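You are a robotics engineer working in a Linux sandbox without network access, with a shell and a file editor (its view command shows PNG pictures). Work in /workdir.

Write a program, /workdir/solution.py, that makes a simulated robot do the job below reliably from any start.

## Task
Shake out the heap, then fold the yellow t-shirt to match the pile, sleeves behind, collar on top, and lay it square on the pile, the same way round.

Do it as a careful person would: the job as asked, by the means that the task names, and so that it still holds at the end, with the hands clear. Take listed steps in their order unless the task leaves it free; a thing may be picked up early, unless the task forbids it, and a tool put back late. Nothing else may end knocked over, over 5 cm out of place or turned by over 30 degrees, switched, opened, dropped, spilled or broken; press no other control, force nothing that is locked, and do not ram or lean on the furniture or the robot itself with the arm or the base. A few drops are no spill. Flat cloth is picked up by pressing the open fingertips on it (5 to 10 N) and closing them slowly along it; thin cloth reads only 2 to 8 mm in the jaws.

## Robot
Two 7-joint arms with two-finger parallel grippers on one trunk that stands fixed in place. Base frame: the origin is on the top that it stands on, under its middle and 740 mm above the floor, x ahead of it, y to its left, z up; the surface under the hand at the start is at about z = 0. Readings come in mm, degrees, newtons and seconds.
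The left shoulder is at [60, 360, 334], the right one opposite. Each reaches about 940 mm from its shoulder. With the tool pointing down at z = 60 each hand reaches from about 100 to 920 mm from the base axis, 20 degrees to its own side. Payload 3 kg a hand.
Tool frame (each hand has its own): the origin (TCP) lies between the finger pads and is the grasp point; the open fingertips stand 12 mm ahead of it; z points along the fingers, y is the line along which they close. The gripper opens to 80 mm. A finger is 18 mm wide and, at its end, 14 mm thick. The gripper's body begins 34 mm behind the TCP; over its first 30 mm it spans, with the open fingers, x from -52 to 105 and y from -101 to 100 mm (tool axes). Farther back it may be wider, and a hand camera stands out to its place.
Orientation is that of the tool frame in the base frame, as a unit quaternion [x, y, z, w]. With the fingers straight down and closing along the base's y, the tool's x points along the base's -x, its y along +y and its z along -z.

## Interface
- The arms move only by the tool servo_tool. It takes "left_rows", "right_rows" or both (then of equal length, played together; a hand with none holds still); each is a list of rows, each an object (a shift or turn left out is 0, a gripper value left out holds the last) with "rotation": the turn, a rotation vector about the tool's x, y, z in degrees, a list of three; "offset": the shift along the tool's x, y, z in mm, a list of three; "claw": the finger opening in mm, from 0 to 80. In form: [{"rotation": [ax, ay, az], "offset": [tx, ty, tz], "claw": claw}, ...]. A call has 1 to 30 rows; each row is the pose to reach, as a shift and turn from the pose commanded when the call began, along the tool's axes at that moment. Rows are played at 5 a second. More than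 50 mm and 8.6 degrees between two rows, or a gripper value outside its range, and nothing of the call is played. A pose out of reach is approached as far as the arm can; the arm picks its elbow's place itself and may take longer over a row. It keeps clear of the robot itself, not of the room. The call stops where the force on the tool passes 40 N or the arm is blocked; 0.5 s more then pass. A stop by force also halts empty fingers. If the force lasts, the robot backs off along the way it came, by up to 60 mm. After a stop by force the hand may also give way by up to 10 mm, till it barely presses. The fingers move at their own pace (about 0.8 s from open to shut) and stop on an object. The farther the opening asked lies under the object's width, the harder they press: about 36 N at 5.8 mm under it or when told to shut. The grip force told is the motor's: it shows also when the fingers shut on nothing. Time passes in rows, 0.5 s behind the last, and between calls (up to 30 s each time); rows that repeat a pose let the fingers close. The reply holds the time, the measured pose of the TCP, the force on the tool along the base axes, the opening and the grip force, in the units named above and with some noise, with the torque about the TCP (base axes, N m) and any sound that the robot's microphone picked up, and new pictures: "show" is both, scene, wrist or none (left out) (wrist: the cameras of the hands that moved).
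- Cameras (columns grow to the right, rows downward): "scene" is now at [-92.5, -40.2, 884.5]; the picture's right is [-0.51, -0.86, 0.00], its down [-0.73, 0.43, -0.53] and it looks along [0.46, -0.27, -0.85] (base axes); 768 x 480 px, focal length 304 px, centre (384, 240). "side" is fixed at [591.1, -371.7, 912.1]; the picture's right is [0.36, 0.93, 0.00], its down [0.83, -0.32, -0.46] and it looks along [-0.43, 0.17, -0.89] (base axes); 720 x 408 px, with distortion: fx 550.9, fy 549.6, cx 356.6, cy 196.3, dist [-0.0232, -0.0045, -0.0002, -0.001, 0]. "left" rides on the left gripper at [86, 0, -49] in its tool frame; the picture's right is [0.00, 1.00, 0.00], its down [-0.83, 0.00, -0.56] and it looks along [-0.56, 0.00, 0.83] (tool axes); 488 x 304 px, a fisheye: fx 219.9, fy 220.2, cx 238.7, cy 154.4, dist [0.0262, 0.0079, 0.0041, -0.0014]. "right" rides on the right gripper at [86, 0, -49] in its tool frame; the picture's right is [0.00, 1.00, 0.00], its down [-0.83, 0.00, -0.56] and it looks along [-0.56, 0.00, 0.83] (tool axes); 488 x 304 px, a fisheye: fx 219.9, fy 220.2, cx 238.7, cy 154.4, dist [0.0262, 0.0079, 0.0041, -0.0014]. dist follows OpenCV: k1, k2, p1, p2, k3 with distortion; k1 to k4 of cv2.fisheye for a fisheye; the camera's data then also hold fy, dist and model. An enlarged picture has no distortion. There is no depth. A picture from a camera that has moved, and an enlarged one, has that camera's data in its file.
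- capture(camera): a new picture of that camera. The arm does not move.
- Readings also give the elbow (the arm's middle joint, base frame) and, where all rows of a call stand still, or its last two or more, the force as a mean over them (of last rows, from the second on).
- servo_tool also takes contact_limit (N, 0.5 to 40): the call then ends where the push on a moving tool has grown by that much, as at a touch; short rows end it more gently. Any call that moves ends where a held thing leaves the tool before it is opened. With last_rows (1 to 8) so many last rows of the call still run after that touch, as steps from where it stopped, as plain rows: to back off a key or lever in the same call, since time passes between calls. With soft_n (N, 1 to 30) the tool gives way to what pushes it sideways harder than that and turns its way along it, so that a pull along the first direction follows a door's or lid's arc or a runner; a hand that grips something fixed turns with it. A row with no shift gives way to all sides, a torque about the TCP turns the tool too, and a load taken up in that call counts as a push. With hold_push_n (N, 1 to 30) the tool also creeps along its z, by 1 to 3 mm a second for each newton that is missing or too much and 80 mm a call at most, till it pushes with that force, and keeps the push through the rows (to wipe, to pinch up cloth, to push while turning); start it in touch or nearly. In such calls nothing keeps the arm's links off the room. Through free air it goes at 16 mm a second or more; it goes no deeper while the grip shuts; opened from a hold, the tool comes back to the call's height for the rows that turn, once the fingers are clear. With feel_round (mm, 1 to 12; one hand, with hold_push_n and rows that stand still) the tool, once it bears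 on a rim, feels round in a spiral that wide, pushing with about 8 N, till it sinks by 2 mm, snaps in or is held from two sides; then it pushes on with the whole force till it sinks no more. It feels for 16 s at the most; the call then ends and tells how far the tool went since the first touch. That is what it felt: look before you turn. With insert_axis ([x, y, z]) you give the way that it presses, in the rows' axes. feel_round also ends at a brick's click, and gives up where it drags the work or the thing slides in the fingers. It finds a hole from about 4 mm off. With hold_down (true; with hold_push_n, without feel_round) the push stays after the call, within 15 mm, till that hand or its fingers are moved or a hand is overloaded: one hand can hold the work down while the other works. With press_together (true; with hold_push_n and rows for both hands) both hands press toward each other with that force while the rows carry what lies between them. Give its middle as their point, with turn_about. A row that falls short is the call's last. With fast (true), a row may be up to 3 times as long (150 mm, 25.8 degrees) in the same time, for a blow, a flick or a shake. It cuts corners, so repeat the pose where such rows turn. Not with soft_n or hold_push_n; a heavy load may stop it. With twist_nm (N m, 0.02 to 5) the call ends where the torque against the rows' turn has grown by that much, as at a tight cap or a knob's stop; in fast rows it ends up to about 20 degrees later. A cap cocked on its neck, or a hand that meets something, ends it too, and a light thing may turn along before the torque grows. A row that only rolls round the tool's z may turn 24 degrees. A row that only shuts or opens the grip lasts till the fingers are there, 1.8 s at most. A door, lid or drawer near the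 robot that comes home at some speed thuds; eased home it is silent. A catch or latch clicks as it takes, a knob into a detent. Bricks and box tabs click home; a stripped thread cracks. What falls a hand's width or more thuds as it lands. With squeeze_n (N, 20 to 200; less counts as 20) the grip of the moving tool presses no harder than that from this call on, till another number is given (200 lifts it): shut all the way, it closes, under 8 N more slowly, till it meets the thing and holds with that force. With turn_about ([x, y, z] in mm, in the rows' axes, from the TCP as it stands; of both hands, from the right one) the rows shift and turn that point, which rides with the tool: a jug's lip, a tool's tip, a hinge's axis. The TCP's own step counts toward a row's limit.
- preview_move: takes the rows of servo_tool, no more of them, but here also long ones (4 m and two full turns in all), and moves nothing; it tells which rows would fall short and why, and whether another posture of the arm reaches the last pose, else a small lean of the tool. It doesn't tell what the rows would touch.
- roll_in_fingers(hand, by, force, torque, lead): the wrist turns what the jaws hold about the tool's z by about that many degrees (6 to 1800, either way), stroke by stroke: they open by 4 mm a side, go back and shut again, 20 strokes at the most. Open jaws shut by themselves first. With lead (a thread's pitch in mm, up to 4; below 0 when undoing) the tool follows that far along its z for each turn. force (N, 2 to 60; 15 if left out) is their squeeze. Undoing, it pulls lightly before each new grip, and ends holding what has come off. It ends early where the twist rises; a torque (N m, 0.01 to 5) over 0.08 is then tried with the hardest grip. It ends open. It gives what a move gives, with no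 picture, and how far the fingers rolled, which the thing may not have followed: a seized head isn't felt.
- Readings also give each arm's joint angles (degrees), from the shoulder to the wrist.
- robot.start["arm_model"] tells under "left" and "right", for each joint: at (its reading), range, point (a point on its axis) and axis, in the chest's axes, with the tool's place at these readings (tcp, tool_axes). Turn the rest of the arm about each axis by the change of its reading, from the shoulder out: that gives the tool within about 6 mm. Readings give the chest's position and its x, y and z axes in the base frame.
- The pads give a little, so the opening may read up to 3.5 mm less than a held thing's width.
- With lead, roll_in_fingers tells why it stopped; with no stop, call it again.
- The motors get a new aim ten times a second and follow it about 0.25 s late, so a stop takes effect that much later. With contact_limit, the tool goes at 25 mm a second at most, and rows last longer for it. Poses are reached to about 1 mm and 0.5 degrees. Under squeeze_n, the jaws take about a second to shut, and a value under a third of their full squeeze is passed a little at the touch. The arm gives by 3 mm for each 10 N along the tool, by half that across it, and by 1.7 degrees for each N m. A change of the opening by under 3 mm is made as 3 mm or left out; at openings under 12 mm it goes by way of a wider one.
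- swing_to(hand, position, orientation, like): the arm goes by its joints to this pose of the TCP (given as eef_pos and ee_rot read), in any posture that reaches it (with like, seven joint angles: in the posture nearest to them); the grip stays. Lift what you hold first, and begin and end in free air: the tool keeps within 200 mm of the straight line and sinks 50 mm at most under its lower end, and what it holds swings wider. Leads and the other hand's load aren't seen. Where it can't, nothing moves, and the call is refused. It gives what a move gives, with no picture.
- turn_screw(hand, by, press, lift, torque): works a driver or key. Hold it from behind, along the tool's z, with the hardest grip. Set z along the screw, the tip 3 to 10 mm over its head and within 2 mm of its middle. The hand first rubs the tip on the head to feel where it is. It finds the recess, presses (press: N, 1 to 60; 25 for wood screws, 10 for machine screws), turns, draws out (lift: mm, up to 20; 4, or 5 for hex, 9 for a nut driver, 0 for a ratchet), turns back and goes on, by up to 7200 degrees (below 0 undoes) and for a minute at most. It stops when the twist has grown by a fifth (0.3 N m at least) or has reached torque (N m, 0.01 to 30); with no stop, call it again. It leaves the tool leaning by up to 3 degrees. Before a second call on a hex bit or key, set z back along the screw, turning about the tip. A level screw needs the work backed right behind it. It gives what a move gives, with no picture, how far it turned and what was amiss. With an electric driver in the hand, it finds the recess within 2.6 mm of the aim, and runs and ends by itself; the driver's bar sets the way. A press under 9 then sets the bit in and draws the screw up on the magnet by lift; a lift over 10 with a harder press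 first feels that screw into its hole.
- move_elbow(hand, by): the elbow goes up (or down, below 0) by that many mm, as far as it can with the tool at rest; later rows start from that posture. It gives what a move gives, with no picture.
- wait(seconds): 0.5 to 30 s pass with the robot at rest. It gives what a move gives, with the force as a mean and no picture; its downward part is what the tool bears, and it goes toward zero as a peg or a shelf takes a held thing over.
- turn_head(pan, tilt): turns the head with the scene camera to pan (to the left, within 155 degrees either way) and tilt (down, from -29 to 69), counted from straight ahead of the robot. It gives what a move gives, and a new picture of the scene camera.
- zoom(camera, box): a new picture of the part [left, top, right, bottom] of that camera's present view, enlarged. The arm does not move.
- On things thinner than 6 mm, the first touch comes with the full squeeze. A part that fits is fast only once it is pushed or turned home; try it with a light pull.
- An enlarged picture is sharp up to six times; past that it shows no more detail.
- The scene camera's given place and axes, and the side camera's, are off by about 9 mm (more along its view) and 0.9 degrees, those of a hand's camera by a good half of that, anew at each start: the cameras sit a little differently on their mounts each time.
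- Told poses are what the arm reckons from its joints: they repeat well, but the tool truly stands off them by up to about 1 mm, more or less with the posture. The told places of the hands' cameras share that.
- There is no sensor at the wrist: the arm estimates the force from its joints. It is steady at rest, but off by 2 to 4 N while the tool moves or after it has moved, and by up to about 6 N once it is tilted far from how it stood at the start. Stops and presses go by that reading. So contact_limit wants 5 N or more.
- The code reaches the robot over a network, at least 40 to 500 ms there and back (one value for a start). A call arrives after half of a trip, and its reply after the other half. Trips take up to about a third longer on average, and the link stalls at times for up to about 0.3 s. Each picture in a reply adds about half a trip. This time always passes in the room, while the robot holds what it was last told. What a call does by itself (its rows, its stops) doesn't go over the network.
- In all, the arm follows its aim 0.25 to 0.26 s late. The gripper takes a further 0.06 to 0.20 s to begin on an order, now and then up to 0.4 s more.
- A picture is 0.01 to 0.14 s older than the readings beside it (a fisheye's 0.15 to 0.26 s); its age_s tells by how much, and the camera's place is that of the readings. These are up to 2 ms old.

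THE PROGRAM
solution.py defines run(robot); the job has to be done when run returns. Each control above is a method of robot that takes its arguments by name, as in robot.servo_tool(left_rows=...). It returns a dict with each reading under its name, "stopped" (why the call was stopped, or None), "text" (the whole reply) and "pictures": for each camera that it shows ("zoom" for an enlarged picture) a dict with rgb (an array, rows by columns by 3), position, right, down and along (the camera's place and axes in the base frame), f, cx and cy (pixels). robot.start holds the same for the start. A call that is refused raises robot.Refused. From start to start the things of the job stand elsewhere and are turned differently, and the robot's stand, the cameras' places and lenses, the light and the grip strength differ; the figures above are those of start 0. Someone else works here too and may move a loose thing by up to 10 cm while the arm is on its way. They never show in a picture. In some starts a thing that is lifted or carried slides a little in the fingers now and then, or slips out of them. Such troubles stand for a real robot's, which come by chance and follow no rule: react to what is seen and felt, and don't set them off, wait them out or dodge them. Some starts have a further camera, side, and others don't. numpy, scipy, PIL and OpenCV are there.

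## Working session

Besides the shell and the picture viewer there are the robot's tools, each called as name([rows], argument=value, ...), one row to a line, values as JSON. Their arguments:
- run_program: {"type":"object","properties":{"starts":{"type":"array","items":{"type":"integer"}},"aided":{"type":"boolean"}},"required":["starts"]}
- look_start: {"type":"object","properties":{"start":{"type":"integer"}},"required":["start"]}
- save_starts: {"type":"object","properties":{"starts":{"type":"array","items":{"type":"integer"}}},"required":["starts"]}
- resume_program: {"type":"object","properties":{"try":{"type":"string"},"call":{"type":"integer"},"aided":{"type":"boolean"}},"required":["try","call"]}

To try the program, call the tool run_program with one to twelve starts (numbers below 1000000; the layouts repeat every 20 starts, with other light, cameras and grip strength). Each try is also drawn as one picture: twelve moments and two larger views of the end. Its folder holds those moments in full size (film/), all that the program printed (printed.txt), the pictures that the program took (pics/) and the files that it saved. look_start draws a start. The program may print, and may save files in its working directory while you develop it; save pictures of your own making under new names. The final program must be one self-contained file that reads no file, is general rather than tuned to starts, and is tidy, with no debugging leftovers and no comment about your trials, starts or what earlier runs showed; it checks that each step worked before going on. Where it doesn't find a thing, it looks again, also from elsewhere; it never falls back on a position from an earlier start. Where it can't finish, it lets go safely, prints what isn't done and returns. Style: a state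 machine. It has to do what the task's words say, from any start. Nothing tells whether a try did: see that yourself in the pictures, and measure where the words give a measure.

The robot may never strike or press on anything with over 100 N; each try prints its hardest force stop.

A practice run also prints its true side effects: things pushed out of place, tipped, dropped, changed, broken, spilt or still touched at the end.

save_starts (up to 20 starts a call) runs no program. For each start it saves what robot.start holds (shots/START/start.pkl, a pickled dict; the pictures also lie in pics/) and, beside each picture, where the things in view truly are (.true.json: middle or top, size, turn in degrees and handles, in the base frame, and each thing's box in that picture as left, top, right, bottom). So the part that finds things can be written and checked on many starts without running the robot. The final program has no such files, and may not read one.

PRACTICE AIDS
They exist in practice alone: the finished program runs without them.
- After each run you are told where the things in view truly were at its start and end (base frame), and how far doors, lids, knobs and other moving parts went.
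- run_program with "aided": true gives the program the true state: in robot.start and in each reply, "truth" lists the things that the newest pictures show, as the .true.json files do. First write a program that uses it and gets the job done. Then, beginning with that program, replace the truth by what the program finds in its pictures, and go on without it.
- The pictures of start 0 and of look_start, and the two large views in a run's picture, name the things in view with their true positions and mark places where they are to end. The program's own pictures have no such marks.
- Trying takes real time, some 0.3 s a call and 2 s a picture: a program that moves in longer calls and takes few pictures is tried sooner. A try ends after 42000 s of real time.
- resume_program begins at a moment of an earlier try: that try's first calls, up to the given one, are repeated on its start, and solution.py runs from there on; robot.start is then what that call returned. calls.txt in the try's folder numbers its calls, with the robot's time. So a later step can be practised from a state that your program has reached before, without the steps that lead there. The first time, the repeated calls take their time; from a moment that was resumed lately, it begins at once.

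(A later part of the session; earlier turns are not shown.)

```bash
# -------------------------------------------------------------------------------------- vision

class Camera:
    """A picture from the hand camera, corrected for the error of its mount (shift and turn)."""

    def __init__(self, picture, error):
        axes = np.array([picture["right"], picture["down"], picture["along"]], float)
        self.rgb = picture["rgb"]
        self.position = np.array(picture["position"]) + error[:3] @ axes
        self.axes = Rotation.from_rotvec(error[3:], degrees=True).as_matrix() @ axes
        self.focal = picture["f"]
        self.centre = np.array([picture["cx"], picture["cy"]]) - 0.5

    def rays(self, pixels):
        rays = np.column_stack([(pixels - self.centre) / self.focal, np.ones(len(pixels))]) @ self.axes
        return rays / np.linalg.norm(rays, axis=1, keepdims=True)

    def pixels(self, points):
        local = (points - self.position) @ self.axes.T
        return (local[..., :2] / local[..., 2:] * self.focal + self.centre).astype(np.float32)


def mount_error(pictures):
    """The error of the camera's mount at which the rays to features seen in two pictures meet."""
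    sift, features, matches = cv2.SIFT_create(600, contrastThreshold=0.02), [], []
    for picture in pictures:
        grey = cv2.createCLAHE(3, (4, 4)).apply(cv2.cvtColor(picture["rgb"], cv2.COLOR_RGB2GRAY))
        points, marks = sift.detectAndCompute(grey[:int(0.92 * len(grey))], None)   # above the fingers
        features.append((np.array([point.pt for point in points]), marks))
    for i, (here, these) in enumerate(features):
        for j, (there, those) in enumerate(features[:i]):
            if min(len(here), len(there)) > 1:
                good = [a for a, b in cv2.BFMatcher().knnMatch(these, those, k=2) if a.distance < 0.75 * b.distance]
                matches.append((i, j, here[[a.queryIdx for a in good]], there[[a.trainIdx for a in good]]))

    def residuals(error, tolerance):
        cameras = [Camera(picture, error) for picture in pictures]
        terms = [error / [8, 8, 12, 1, 1, 1]]
        for i, j, here, there in matches:
            a, b, base = cameras[i].rays(here), cameras[j].rays(there), cameras[j].position - cameras[i].position
            gap = np.cross(a, b) @ base * cameras[i].focal / np.sqrt(
                (np.cross(a, base) ** 2).sum(1) + (np.cross(b, base) ** 2).sum(1))
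            terms.append(np.sign(gap) * tolerance * np.sqrt(np.log1p((gap / tolerance) ** 2)))
        return np.concatenate(terms)

    error = np.zeros(6)
    for tolerance in (4, 1, 0.5):
        error = least_squares(residuals, error, args=(tolerance,)).x
    return error


class TopView:
    """A picture redrawn as a map of the plane at some height."""
    CELL = 1.5

    def __init__(self, camera, height):
        self.origin = np.array([700, camera.position[1] + 400])
        self.rgb = self.resample(camera, height)
        self.colour = cv2.GaussianBlur(self.rgb, (0, 0), 1.0).astype(np.float32) + 4
        x, y = np.moveaxis(self.places, -1, 0)
        self.on_table = (x > TABLE_X[0]) & (x < TABLE_X[1]) & (y > TABLE_Y[0]) & (y < TABLE_Y[1]) & self.rgb.any(2)

    def resample(self, camera, height):
        self.places = self.origin - self.CELL * np.moveaxis(np.mgrid[:420, :534], 0, -1)
        pixels = camera.pixels(np.dstack([self.places, np.full(self.places.shape[:2], height)]))
        return cv2.remap(camera.rgb, pixels, None, cv2.INTER_LINEAR)

    def yellow(self):
        red, green, blue = np.moveaxis(self.colour, -1, 0)
        mask = ((blue < 0.52 * green) & (green > 0.52 * red) & (green < red) & (red > 35)).astype(np.uint8)
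        broad = cv2.morphologyEx(mask, cv2.MORPH_OPEN, np.ones((13, 1)))   # not the table's narrow trim
        mask = np.where(self.places[..., 0] > TABLE_X[1] - 10, broad, mask)
        return mask * (self.places[..., 1] > TABLE_Y[0])

    def shirt(self):
        return Outline.largest(self, self.yellow())

    def top_of_pile(self):
        """The largest patch of one colour that is neither the table nor the shirt."""
        tint = np.log(self.colour[..., [0, 2]] / self.colour[..., 1:2])
        free = self.on_table & (cv2.dilate(self.yellow(), np.ones((7, 7))) == 0)
        from_table = np.linalg.norm(tint - np.median(tint[free], 0), axis=2)
        patch = Outline.largest(self, free & (from_table > 0.35))
        if patch is None:
            return None
        from_own = np.linalg.norm(tint - np.median(tint[patch.mask], 0), axis=2)
        return Outline.largest(self, free & (from_own < from_table))


class Outline:
    """A patch in a top view, with its edge as evenly spaced points and outward normals."""

    @classmethod
    def largest(cls, view, mask):
        mask = cv2.morphologyEx(mask.astype(np.uint8), cv2.MORPH_OPEN, np.ones((3, 3)))
        mask = cv2.morphologyEx(mask, cv2.MORPH_CLOSE, np.ones((3, 3)))
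        contour = max(cv2.findContours(mask, cv2.RETR_EXTERNAL, cv2.CHAIN_APPROX_NONE)[0],
                      key=cv2.contourArea, default=None)
        if contour is None or cv2.contourArea(contour) * view.CELL ** 2 < 6000:
            return None
        return cls(view, contour, mask)

    def __init__(self, view, contour, coloured):
        self.view = view
        self.mask = cv2.drawContours(np.zeros_like(coloured), [contour], 0, 1, -1) > 0
        self.points = view.places[self.mask]
        self.area = len(self.points) * view.CELL ** 2
        self.print_points = view.places[self.mask & (coloured == 0)]
        edge = gaussian_filter1d(view.places[contour[:, 0, 1], contour[:, 0, 0]], 2, axis=0, mode="wrap")
        if cv2.contourArea(edge.astype(np.float32), True) < 0:
            edge = edge[::-1]
        edge = np.vstack([edge, edge[0]])
        walked = np.append(0, np.cumsum(np.linalg.norm(np.diff(edge, axis=0), axis=1)))
        self.edge = np.column_stack([np.interp(np.arange(0, walked[-1], 3), walked, axis) for axis in edge.T])
        tangent = np.roll(self.edge, -2, 0) - np.roll(self.edge, 2, 0)
        self.normals = tangent[:, ::-1] * [1, -1] / (np.linalg.norm(tangent, axis=1, keepdims=True) + 1e-9)

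    def corners(self, inset):
        """The pointed places of the edge, sharpest first: (tip, place to pinch, bluntness)."""
        radius, found = 40, []
        near = cKDTree(self.points).query_ball_point(self.edge, radius)
        bluntness = np.array([len(inside) for inside in near]) * self.view.CELL ** 2 / (math.pi * radius ** 2)
        for i in np.argsort(bluntness):
            tip = self.edge[i]
            if bluntness[i] < 0.45 and all(distance(tip, other[0]) > 45 for other in found):
                inward = bearing(self.points[near[i]].mean(0) - tip)
                found.append((tip, tip + inset * direction(inward), bluntness[i]))
        return found

    def showing_print(self):
        return len(self.print_points) * self.view.CELL ** 2 > 300


class Match:
    """The place of the pattern that agrees best with an outline, and which of its edges agree."""

    def __init__(self, outline):
        points, normals, labels = [], [], []
        for side in (1, -1):
            for edge, (a, b) in enumerate(zip(PATTERN, PATTERN[1:])):
                count = round(distance(a, b) / 5)
                points += [(a + (b - a) * (i + 0.5) / count) * [side, 1] for i in range(count)]
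                normals += [direction(bearing(b - a) - 90) * [side, 1]] * count
                labels += [(side, edge)] * count
        self.points, self.normals = np.array(points), np.array(normals)
        self.sides, self.edges = np.array(labels).T
        self.weights = EDGE_WEIGHT[self.edges]
        self.outline = outline
        self.tree = cKDTree(np.column_stack([outline.edge, outline.normals * 16]))
        guesses = sorted((self.vote(angle) for angle in range(0, 360, 4)), key=lambda guess: -guess[0])
        self.score, self.angle, self.origin, self.agrees = max(
            (self.refine(angle, origin) for _, angle, origin in guesses[:40]), key=lambda fit: fit[0])

    def vote(self, angle, cell=6, cells=200):
        turn, edge = turn_matrix(angle), self.outline.edge[::2]
        i, k = np.nonzero(self.outline.normals[::2] @ turn @ self.normals.T > 0.95)
        corner = edge.mean(0) - cell * cells / 2
        index = np.clip((edge[i] - self.points[k] @ turn.T - corner) // cell, 0, cells - 1).astype(int)
        votes = np.bincount(index @ [cells, 1], self.weights[k], cells ** 2).reshape(cells, cells)
        votes = cv2.GaussianBlur(votes, (0, 0), 1.2)
        best = np.unravel_index(votes.argmax(), votes.shape)
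        return votes[best], angle, corner + (np.array(best) + 0.5) * cell

    def refine(self, angle, origin):
        for tolerance in (14, 12, 10, 9, 8, 8, 8):
            turn = turn_matrix(angle)
            points, normals = self.points @ turn.T + origin, self.normals @ turn.T
            gaps, nearest = self.tree.query(np.column_stack([points, normals * 16]))
            weights = self.weights * np.exp(-(gaps / tolerance) ** 2)
            middle = points.mean(0)
            levers = ((points - middle) * normals[:, ::-1]) @ [1, -1] * math.radians(1)
            slopes = np.column_stack([normals, levers])
            misses = ((self.outline.edge[nearest] - points) * normals).sum(1)
            step = np.linalg.solve(slopes.T * weights @ slopes + np.diag([0.5, 0.5, 1.5]), slopes.T * weights @ misses)
            angle, origin = angle + step[2], turn_matrix(step[2]) @ (origin - middle) + middle + step[:2]
        agrees = np.exp(-(gaps / 12) ** 4)
        return 5 * agrees @ self.weights, angle, origin, agrees

    def place(self, point, side=1):
        return turn_matrix(self.angle) @ np.multiply(point, [side, 1]) + self.origin

    def share(self, edge, side=1):
        """The part of this edge of the pattern that lies on the outline."""
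        return self.agrees[(self.edges == edge) & (self.sides == side)].mean()

    def trusted(self):
        hem_clear = all(self.share(HEM, side) > 0.7 and self.share(FLANK, side) > 0.3 for side in (1, -1))
        return self.score > 720 or hem_clear


class Oblong:
    """The smallest rectangle round a folded garment; heading points from its collar to its other end."""

    def __init__(self, outline):
        _, sides, angle = cv2.minAreaRect(outline.edge.astype(np.float32))
        self.heading = angle if sides[0] > sides[1] else angle + 90
        along = outline.points @ direction(self.heading)
        if (along < along.min() + 14).sum() > (along > along.max() - 14).sum():   # the collar end is notched
            self.heading += 180
        self.heading = wrap(self.heading)
        turn = turn_matrix(self.heading)
        self.local = outline.points @ turn
        low, high = self.local.min(0), self.local.max(0)
        self.length, self.width = high - low + outline.view.CELL
        self.middle = turn @ (low + high) / 2
        self.local -= (low + high) / 2
        self.fill = outline.area / (self.length * self.width)

    def place(self, along, across=0):
        return self.middle + turn_matrix(self.heading) @ [along, across]

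    def flanks(self, from_collar):
        """Where the two long edges lie, so far from the collar end."""
        across = self.local[np.abs(self.local[:, 0] + self.length / 2 - from_collar) < 8, 1]
        return np.array([across.min(), across.max()]) if len(across) else np.zeros(2)


def shoulder_point(across):
    """A place to pinch just inside the shoulder seam."""
    return np.array([across, np.interp(across, PATTERN[6:3:-1, 0], PATTERN[6:3:-1, 1]) - MARGIN])


# ----------------------------------------------------------------------------------------- job

class Job:
    """The state machine: each state does one step and returns the next state."""

    def __init__(self, robot):
        self.arms = Arms(robot)
        self.error = np.zeros(6)    # of the hand camera's mount
        self.pile = None
        self.pile_height = 0.0
        self.border = 0.0           # the y at which the free part of the table ends
        self.grips = None           # where the next move takes hold: left and right, or right alone
        self.history = []           # the moves made so far
        self.misses = 0             # tries in a row that did not get through
        self.undone = "the shirt is not shaken out"
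        self.looks = 0  # DEV

    def run(self):
        state = self.survey
        while state is not None:
            say(state.__name__.upper())  # DEV
            try:
                state = state()
            except Trouble as trouble:
                print(f"{state.__name__}: {trouble}")
                say("TROUBLE", trouble)  # DEV
                self.misses += 1
                state = self.recover if self.misses < 8 else self.give_up
        if self.undone:
            print("Not done:", self.undone)

    # ---- looking

    def view(self, lens, height):
        self.arms.park_left()
        view = TopView(Camera(self.arms.photograph(lens), self.error), height)
        self.keep(view)  # DEV
        return view

    def keep(self, view):  # DEV
        self.looks += 1  # DEV
        cv2.imwrite(f"top_{self.looks:02d}.png", view.rgb[:, :, ::-1])  # DEV
        truth = self.arms.readings.get("truth", [])  # DEV
        json.dump({"origin": view.origin.tolist(), "truth": truth, "time": self.arms.readings["time_s"]}, open(f"top_{self.looks:02d}.json", "w"))  # DEV
        say("look", self.looks, [([ri(c) for c in t["own_corners"]], ri(t["neck"]), t["lies_open"], t["top_z"]) for t in truth if "own_corners" in t])  # DEV

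    def find_pile(self):
        """Measures the pile from two places; its top is at the height at which both views agree."""
        self.arms.park_left()
        for lens in (OVER_PILE, (450, -60, 620), (430, 200, 480), OVER_WORK):
            outline = TopView(Camera(self.arms.photograph(lens), self.error), self.pile_height).top_of_pile()
            if outline is not None:
                break
        else:
            raise Trouble("the pile is not to be seen")
        x, y = outline.points.mean(0)
        cameras = [Camera(self.arms.photograph((x + 30, y + shift, 460)), self.error) for shift in (-70, 50)]
        for _ in range(2):
            outlines = [TopView(camera, self.pile_height).top_of_pile() for camera in cameras]
            if None in outlines:
                raise Trouble("the pile is not to be seen")
            offset = outlines[0].points[:, 1].mean() - outlines[1].points[:, 1].mean()
            self.pile_height += (460 - self.pile_height) * offset / (offset + 120)
        self.pile = Oblong(TopView(cameras[1], self.pile_height).top_of_pile())
        self.border = float(np.clip(outlines[0].points[:, 1].min(), -130, -70))
        say("pile", self.pile.middle.round(1), "%.1f %.0f x %.0f h %.1f" % (self.pile.heading + 90, self.pile.length, self.pile.width, self.pile_height), self.border, [t for t in self.arms.readings.get("truth", []) if "teal" in t["name"]])  # DEV

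    def survey(self):
        """Calibrates the hand camera and finds the pile."""
        self.arms.park_left()
        views = [(OVER_WORK, 0, 0), ((446, -370, 600), 90, 0), ((446, -370, 600), -90, 0),
                 ((560, -400, 450), 0, 21), ((330, -250, 480), 0, -18)]
        self.error = mount_error([self.arms.photograph(*view) for view in views])
        say("mount", self.error.round(2).tolist())  # DEV
        self.find_pile()
        return self.inspect

    def inspect(self):
        """Looks at the shirt and chooses the next move."""
        if len(self.history) >= MAX_MOVES:
            return self.give_up
        outline = self.view(OVER_WORK, 5).shirt()
        if outline is None:
            raise Trouble("the shirt is not to be seen")
        for state, grips in self.options(outline):
            if self.history[-2:] != [state] * 2 or state == self.drag_out:
                self.grips = grips
                self.history.append(state)
                say("   ->", state.__name__, [ri(g) for g in grips])  # DEV
                return state
        raise Trouble("the shirt lies out of reach")

    def options(self, outline):
        """The moves that the shirt allows as it lies, best first, each with its places to pinch."""
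        corners = outline.corners(inset=27 + 7 * min(self.misses, 3))
        if self.fold_sides in self.history[-3:]:
            yield from self.strip_options(outline)
        match = Match(outline)
        say("   match %d angle %d" % (match.score, wrap(match.angle)), ri(match.origin), [[round(float(match.share(e, s)), 1) for e in range(7)] for s in (1, -1)], "print", len(outline.print_points) * 2.25, "area", outline.area)  # DEV
        json.dump([match.score, match.angle, match.origin.tolist()], open(f"fit_{self.looks:02d}.json", "w"))  # DEV
        if match.trusted():
            yield from self.pattern_options(outline, match, corners)
        if self.history[-1:] == [self.drag_out]:
            ends = [(a, b) for a in corners for b in corners if can_hold(a[1], b[1])]
            if ends:
                a, b = max(ends, key=lambda end: distance(end[0][0], end[1][0]) - 500 * (end[0][2] + end[1][2]))
                yield self.spread, (a[1], b[1])
        middle = outline.points.mean(0)
        tips = sorted(corners, key=lambda corner: 500 * corner[2] - distance(corner[0], middle))
        places = [place for _, place, _ in tips if can_pinch("right", place)]
        if places:
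            yield self.drag_out, (places[self.misses // 2 % len(places)],)

    def pattern_options(self, outline, match, corners):
        def corner_at(point, side):
            tip, place, _ = min(corners, key=lambda corner: distance(corner[0], match.place(point, side)))
            return place if distance(tip, match.place(point, side)) < 65 else None

        shoulder_clear = match.share(SHOULDER) > 0.6 and match.share(SLEEVE) > 0.3
        if shoulder_clear and outline.showing_print() and match.share(HEM) > 0.7 and match.share(FLANK) > 0.5:
            across = self.pile.width / 2 + 2
            grips = match.place(shoulder_point(across)), match.place([across, MARGIN])
            if can_hold(*grips):
                yield self.fold_sides, grips
        hem_corner = corner_at(HEM_CORNER, 1)
        if shoulder_clear and hem_corner is not None:
            for across in range(135, 50, -10):
                grips = match.place(shoulder_point(across)), hem_corner
                if can_hold(*grips):
                    yield self.turn_over, grips
                    break
        for other in (HEM_CORNER, SLEEVE_TIP):
            for side in (1, -1):
                grips = corner_at(SLEEVE_TIP, side), corner_at(other, -side)
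                if grips[0] is not None and grips[1] is not None and can_hold(*grips):
                    yield self.spread, grips

    def strip_options(self, outline):
        strip = Oblong(outline)
        flanks = np.array([strip.flanks(level) for level in (70, 130, 190, 250, 320, strip.length - 20)])
        say("   strip %.0f x %.0f heading %.0f fill %.2f" % (strip.length, strip.width, strip.heading, strip.fill), ri(strip.middle), flanks.round().tolist())  # DEV
        if strip.length > LENGTH - 40 and strip.width < self.pile.width + 60:
            middle = flanks[:3].mean()
            yield self.lay_on_pile, tuple(strip.place(2 * MARGIN - strip.length / 2, middle + across) for across in (70, -70))

    # ---- moving the cloth

    def take(self, lift_to, height, heading):
        """Pinches the two grips, lifts them over the place lift_to and returns their distance."""
        left, right = self.grips
        span, begin = distance(left, right), wrap(bearing(left - right), 90)
        yaws = np.array([begin - 180, min(begin, bearing(right - BASE["right"]) + 195)])
        leans = [np.zeros(2), np.zeros(2)]
        if left[1] > self.border - 110:     # keeps the gripper's body off the pile
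            yaws[0], leans[0] = -90, direction(-90) * 12
        if distance(right, BASE["right"]) < 295:
            yaws[1], leans[1] = bearing(right - BASE["right"]), easing_lean("right", right, 60)
        self.arms.pinch({hand: pose(hand, place, 0, yaw, lean)
                         for hand, place, yaw, lean in zip(HANDS, self.grips, yaws, leans)})
        waypoints = [self.arms.shifted(HANDS, [0, 0, 25])]
        for part, level in ((0.1, 110), (0.35, 0.5 * height), (0.7, 0.8 * height), (1, height)):
            middle = (left + right) / 2 * (1 - part) + np.multiply(lift_to, part)
            half = direction(begin + (heading - begin) * part) * span / 2
            turned = yaws * (1 - part) + np.array([heading - 180, heading]) * part
            waypoints.append({"left": pose("left", middle + half, level, turned[0]),
                              "right": pose("right", middle - half, level, turned[1])})
        self.arms.move(*waypoints)
        self.arms.check_hold()
        return span

    def drag_down(self, span, heading, end, height):
        """Lays the hanging cloth out by drawing it over the table towards the robot."""
        begin = np.array([590, end[1]])
        slope = [pair(begin + (end - begin) * part, height + (24 - height) * min(1, 1.04 * part), span,
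                      90 + (heading - 90) * part) for part in np.linspace(0, 1, 13)]
        self.arms.move(slope[0], slope[0], *slope)
        self.arms.check_hold()
        self.arms.release(HANDS)
        self.misses = 0

    def drag_out(self):
        """Lifts the shirt by one point, shakes it out and lays it down lengthwise."""
        place, = self.grips
        self.arms.pinch({"right": pose("right", place, 0, bearing(place - BASE["right"]),
                                       easing_lean("right", place, 60))})
        self.arms.move(self.arms.shifted(["right"], [0, 0, 30]),
                       {"right": pose("right", (place + [410, self.border - 60]) / 2, 300, 0)},
                       {"right": pose("right", (410, self.border - 60), 560, 0)})
        self.arms.shake()
        self.trail_right()
        self.misses = 0
        return self.inspect

    def trail_right(self):
        self.arms.move({"right": pose("right", (410, self.border - 60), 540, 0)},
                       {"right": pose("right", (420, -595), 30, 0)})
        self.arms.release(["right"])

    def spread(self):
        """Lifts the shirt by two corners, pulls them taut, shakes it and lays it out."""
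        middle = np.array([450.0, self.border - 275])
        self.take(middle, 440, 90)
        self.arms.move(pair(middle, 440, 515, 90), stride=10, contact_limit=5, may_stop=True)
        self.arms.check_hold()
        span = distance(self.arms.pose("left")[0], self.arms.pose("right")[0]) - 12
        self.arms.move(pair(middle, 440, span, 90))
        self.arms.shake()
        if span > 400:
            self.drag_down(span, 100, np.array([255, self.border - 35 - span / 2]), 335)
        else:
            self.drag_down(span, 95, np.array([270, middle[1] - 20]), 400)
        return self.inspect

    def turn_over(self):
        """Lifts the shirt by a shoulder and the hem corner below it and lays it flat, other side up."""
        y = self.border - 300
        span = self.take((450, y), 430, 90) - 2
        self.arms.shake()
        self.drag_down(span, 95, np.array([250, y]), 380)
        self.undone = "the shirt is not folded"
        return self.inspect

    def fold_sides(self):
        """Folds both sides behind the shirt, which lies front up.

        Lifted along one fold line, that side hangs behind it. The other side is laid on the
        table, and the body is then laid back over it.
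        """
        heading, width = 104, self.pile.width
        end, outward = np.array([525, self.border - 280]), direction(heading - 90)
        to_flank, to_tip = width / 2 + HEM_CORNER[0], width / 2 + SLEEVE_TIP[0]
        flank = to_flank - 2 * width - 4     # where the free flank has to lie, from the end
        begin = end + outward * (flank + 1.1 * (to_tip + 15 - to_flank))
        span = self.take(begin, to_tip + 60, heading) - 2
        self.arms.shake()
        self.arms.snap("hang")  # DEV
        turn = flank - (to_flank - width) - 12
        path = [(turn * (1 - part), 22 + (width - 22) * (1 - part) + 30 * math.sin(math.pi * part))
                for part in np.linspace(0, 1, 9)]
        top = pair(begin, to_tip + 15, span, heading)
        self.arms.move(top, top, top, *(pair(end + outward * shift, height, span, heading)
                                        for shift, height in path[:1] + path), stride=30)
        self.arms.check_hold()
        self.arms.release(HANDS, 30)
        self.misses = 0
        self.undone = "the shirt is not folded in half and laid on the pile"
        return self.inspect

    def lay_on_pile(self):
        """Lifts the strip by its collar end, lays the hem half on the pile and the collar half back over it."""
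        left, right = self.grips
        span, begin, middle = distance(left, right), bearing(left - right), (left + right) / 2
        pile, top, heading = self.pile, self.pile_height, self.pile.heading + 90
        hanging = LENGTH - 2 * MARGIN
        fold, end = pile.length / 2, 2 * MARGIN - pile.length / 2
        hem = 2 * fold - end - hanging + 9
        grips = close_pair(middle, 20, span, begin)
        self.arms.pinch({hand: (position * [1, 1, 0], rotation) for hand, (position, rotation) in grips.items()})
        high, between = top + hanging + 30, np.array([430, middle[1]])
        self.arms.move(self.arms.shifted(HANDS, [0, 0, 30]),
                       *(close_pair(middle + (between - middle) * part, 50 + (high - 50) * part, span,
                                    begin + (75 - begin) * part) for part in (0.25, 0.5, 0.75, 1)))
        self.arms.check_hold()
        for hand in HANDS:
            self.arms.call("move_elbow", hand=hand, by=200)
        self.arms.snap("strip")  # DEV
        self.arms.move(*(close_pair(between + (pile.place(hem - 20) - between) * part, high, span,
                                    75 + (heading - 75) * part) for part in (0.25, 0.5, 0.75, 1, 1, 1, 1)), stride=30)
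        self.arms.snap("over")  # DEV
        turn, turn_height = fold + 10, hanging - (fold - hem)
        out = [(hem - 20 + (turn - hem + 20) * part, hanging + 15 + (turn_height - hanging - 15) * part)
               for part in np.linspace(0, 1, 5)]
        back = [(turn + (end - turn) * part, turn_height + (36 - turn_height) * part + 30 * math.sin(math.pi * part))
                for part in np.linspace(0, 1, 9)]
        self.arms.move(*(close_pair(pile.place(along), top + height, span, heading) for along, height in out), stride=30)  # DEV
        self.arms.snap("turn")  # DEV
        out = []  # DEV
        self.arms.move(*(close_pair(pile.place(along), top + height, span, heading) for along, height in out + back), stride=30)
        self.arms.check_hold()
        self.arms.release(HANDS, 30)
        self.misses = 0
        return self.check_pile

    def check_pile(self):
        """Measures the folded shirt against the pile."""
        x, y = self.pile.middle
        outline = self.view((x + 30, y, 460), self.pile_height + 12).shirt()
        if outline is None:
            raise Trouble("the shirt is not on the pile")
        folded = Oblong(outline)
        say("final %.0f x %.0f fill %.2f turn %.1f" % (folded.length, folded.width, folded.fill, wrap(folded.heading - self.pile.heading)), "off", ((folded.middle - self.pile.middle) @ turn_matrix(self.pile.heading)).round(1))  # DEV
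        self.arms.photograph((x + 130, y - 200, 330), -50, 30)  # DEV
        self.undone = None
        return None

    # ---- trouble

    def recover(self):
        """Puts down what the hands still hold, on the free part of the table, and looks again."""
        arms = self.arms
        holding = arms.holding()
        keeper = "right" if "right" in holding else "left" if holding else None
        if keeper and arms.pose(keeper)[0][2] < 80:
            keeper = None
        free = [hand for hand in HANDS if hand != keeper]
        low = [hand for hand in free if arms.pose(hand)[0][2] < HOVER - 20]
        arms.shut -= set(free)
        arms.move(arms.shifted(free, 0), arms.shifted(free, 0), claw=45, may_stop=True)
        if low:
            arms.release(low)
        if keeper == "right":
            arms.park_left()
            self.trail_right()
            self.history.append(self.drag_out)
        elif keeper == "left":
            arms.swing("right", pose("right", (400, -640), 400, 0))
            arms.move({"left": pose("left", (400, -220), 450, -90)}, {"left": pose("left", (380, -320), 60, -90)})
            arms.release(["left"])
        return self.inspect if self.pile else self.survey

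    def give_up(self):
        """Lets go where the hands are."""
        try:
            self.arms.release(HANDS)
        except Trouble as trouble:
            print("letting go:", trouble)
        return None


def run(robot):
    global LOG; LOG = open("log.txt", "w")  # DEV
    Job(robot).run()
E
cat > dev/build.py <<'E'
import sys
s=open('/workdir/dev/main.py').read()
if sys.argv[1:]==['final']:
    s=''.join(l for l in s.splitlines(True) if not l.rstrip().endswith('# DEV'))
    import re
    s=re.sub(r'\n{3,}(    def )',r'\n\n\1',s); s=re.sub(r'\n{4,}',r'\n\n\n',s)
open('/workdir/solution.py','w').write(s)
E
python3 dev/build.py; python3 -c "import solution"
```

```text
(no output)
```

```bash
cd /workdir; ls; ls dev runs; wc -l dev/main.py
```

```text
dev
pics
runs
shots
solution.py
start0
dev:
base.py
build.py
cal.py
e1.py
e2.py
e3.py
e4.py
e5.py
e6.py
fake.py
fit.py
main.py
sheet.py
util.py

runs:
002_start0
003_start0
003_start1
004_start0
004_start1
004_start14
004_start15
004_start3
004_start6
005_start0
006_start0
006_start1
006_start14
006_start15
006_start2
006_start3
006_start4
006_start5
006_start6
006_start7
006_start8
006_start9
007_start14
007_start2
007_start7
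007_start9
796 dev/main.py
```

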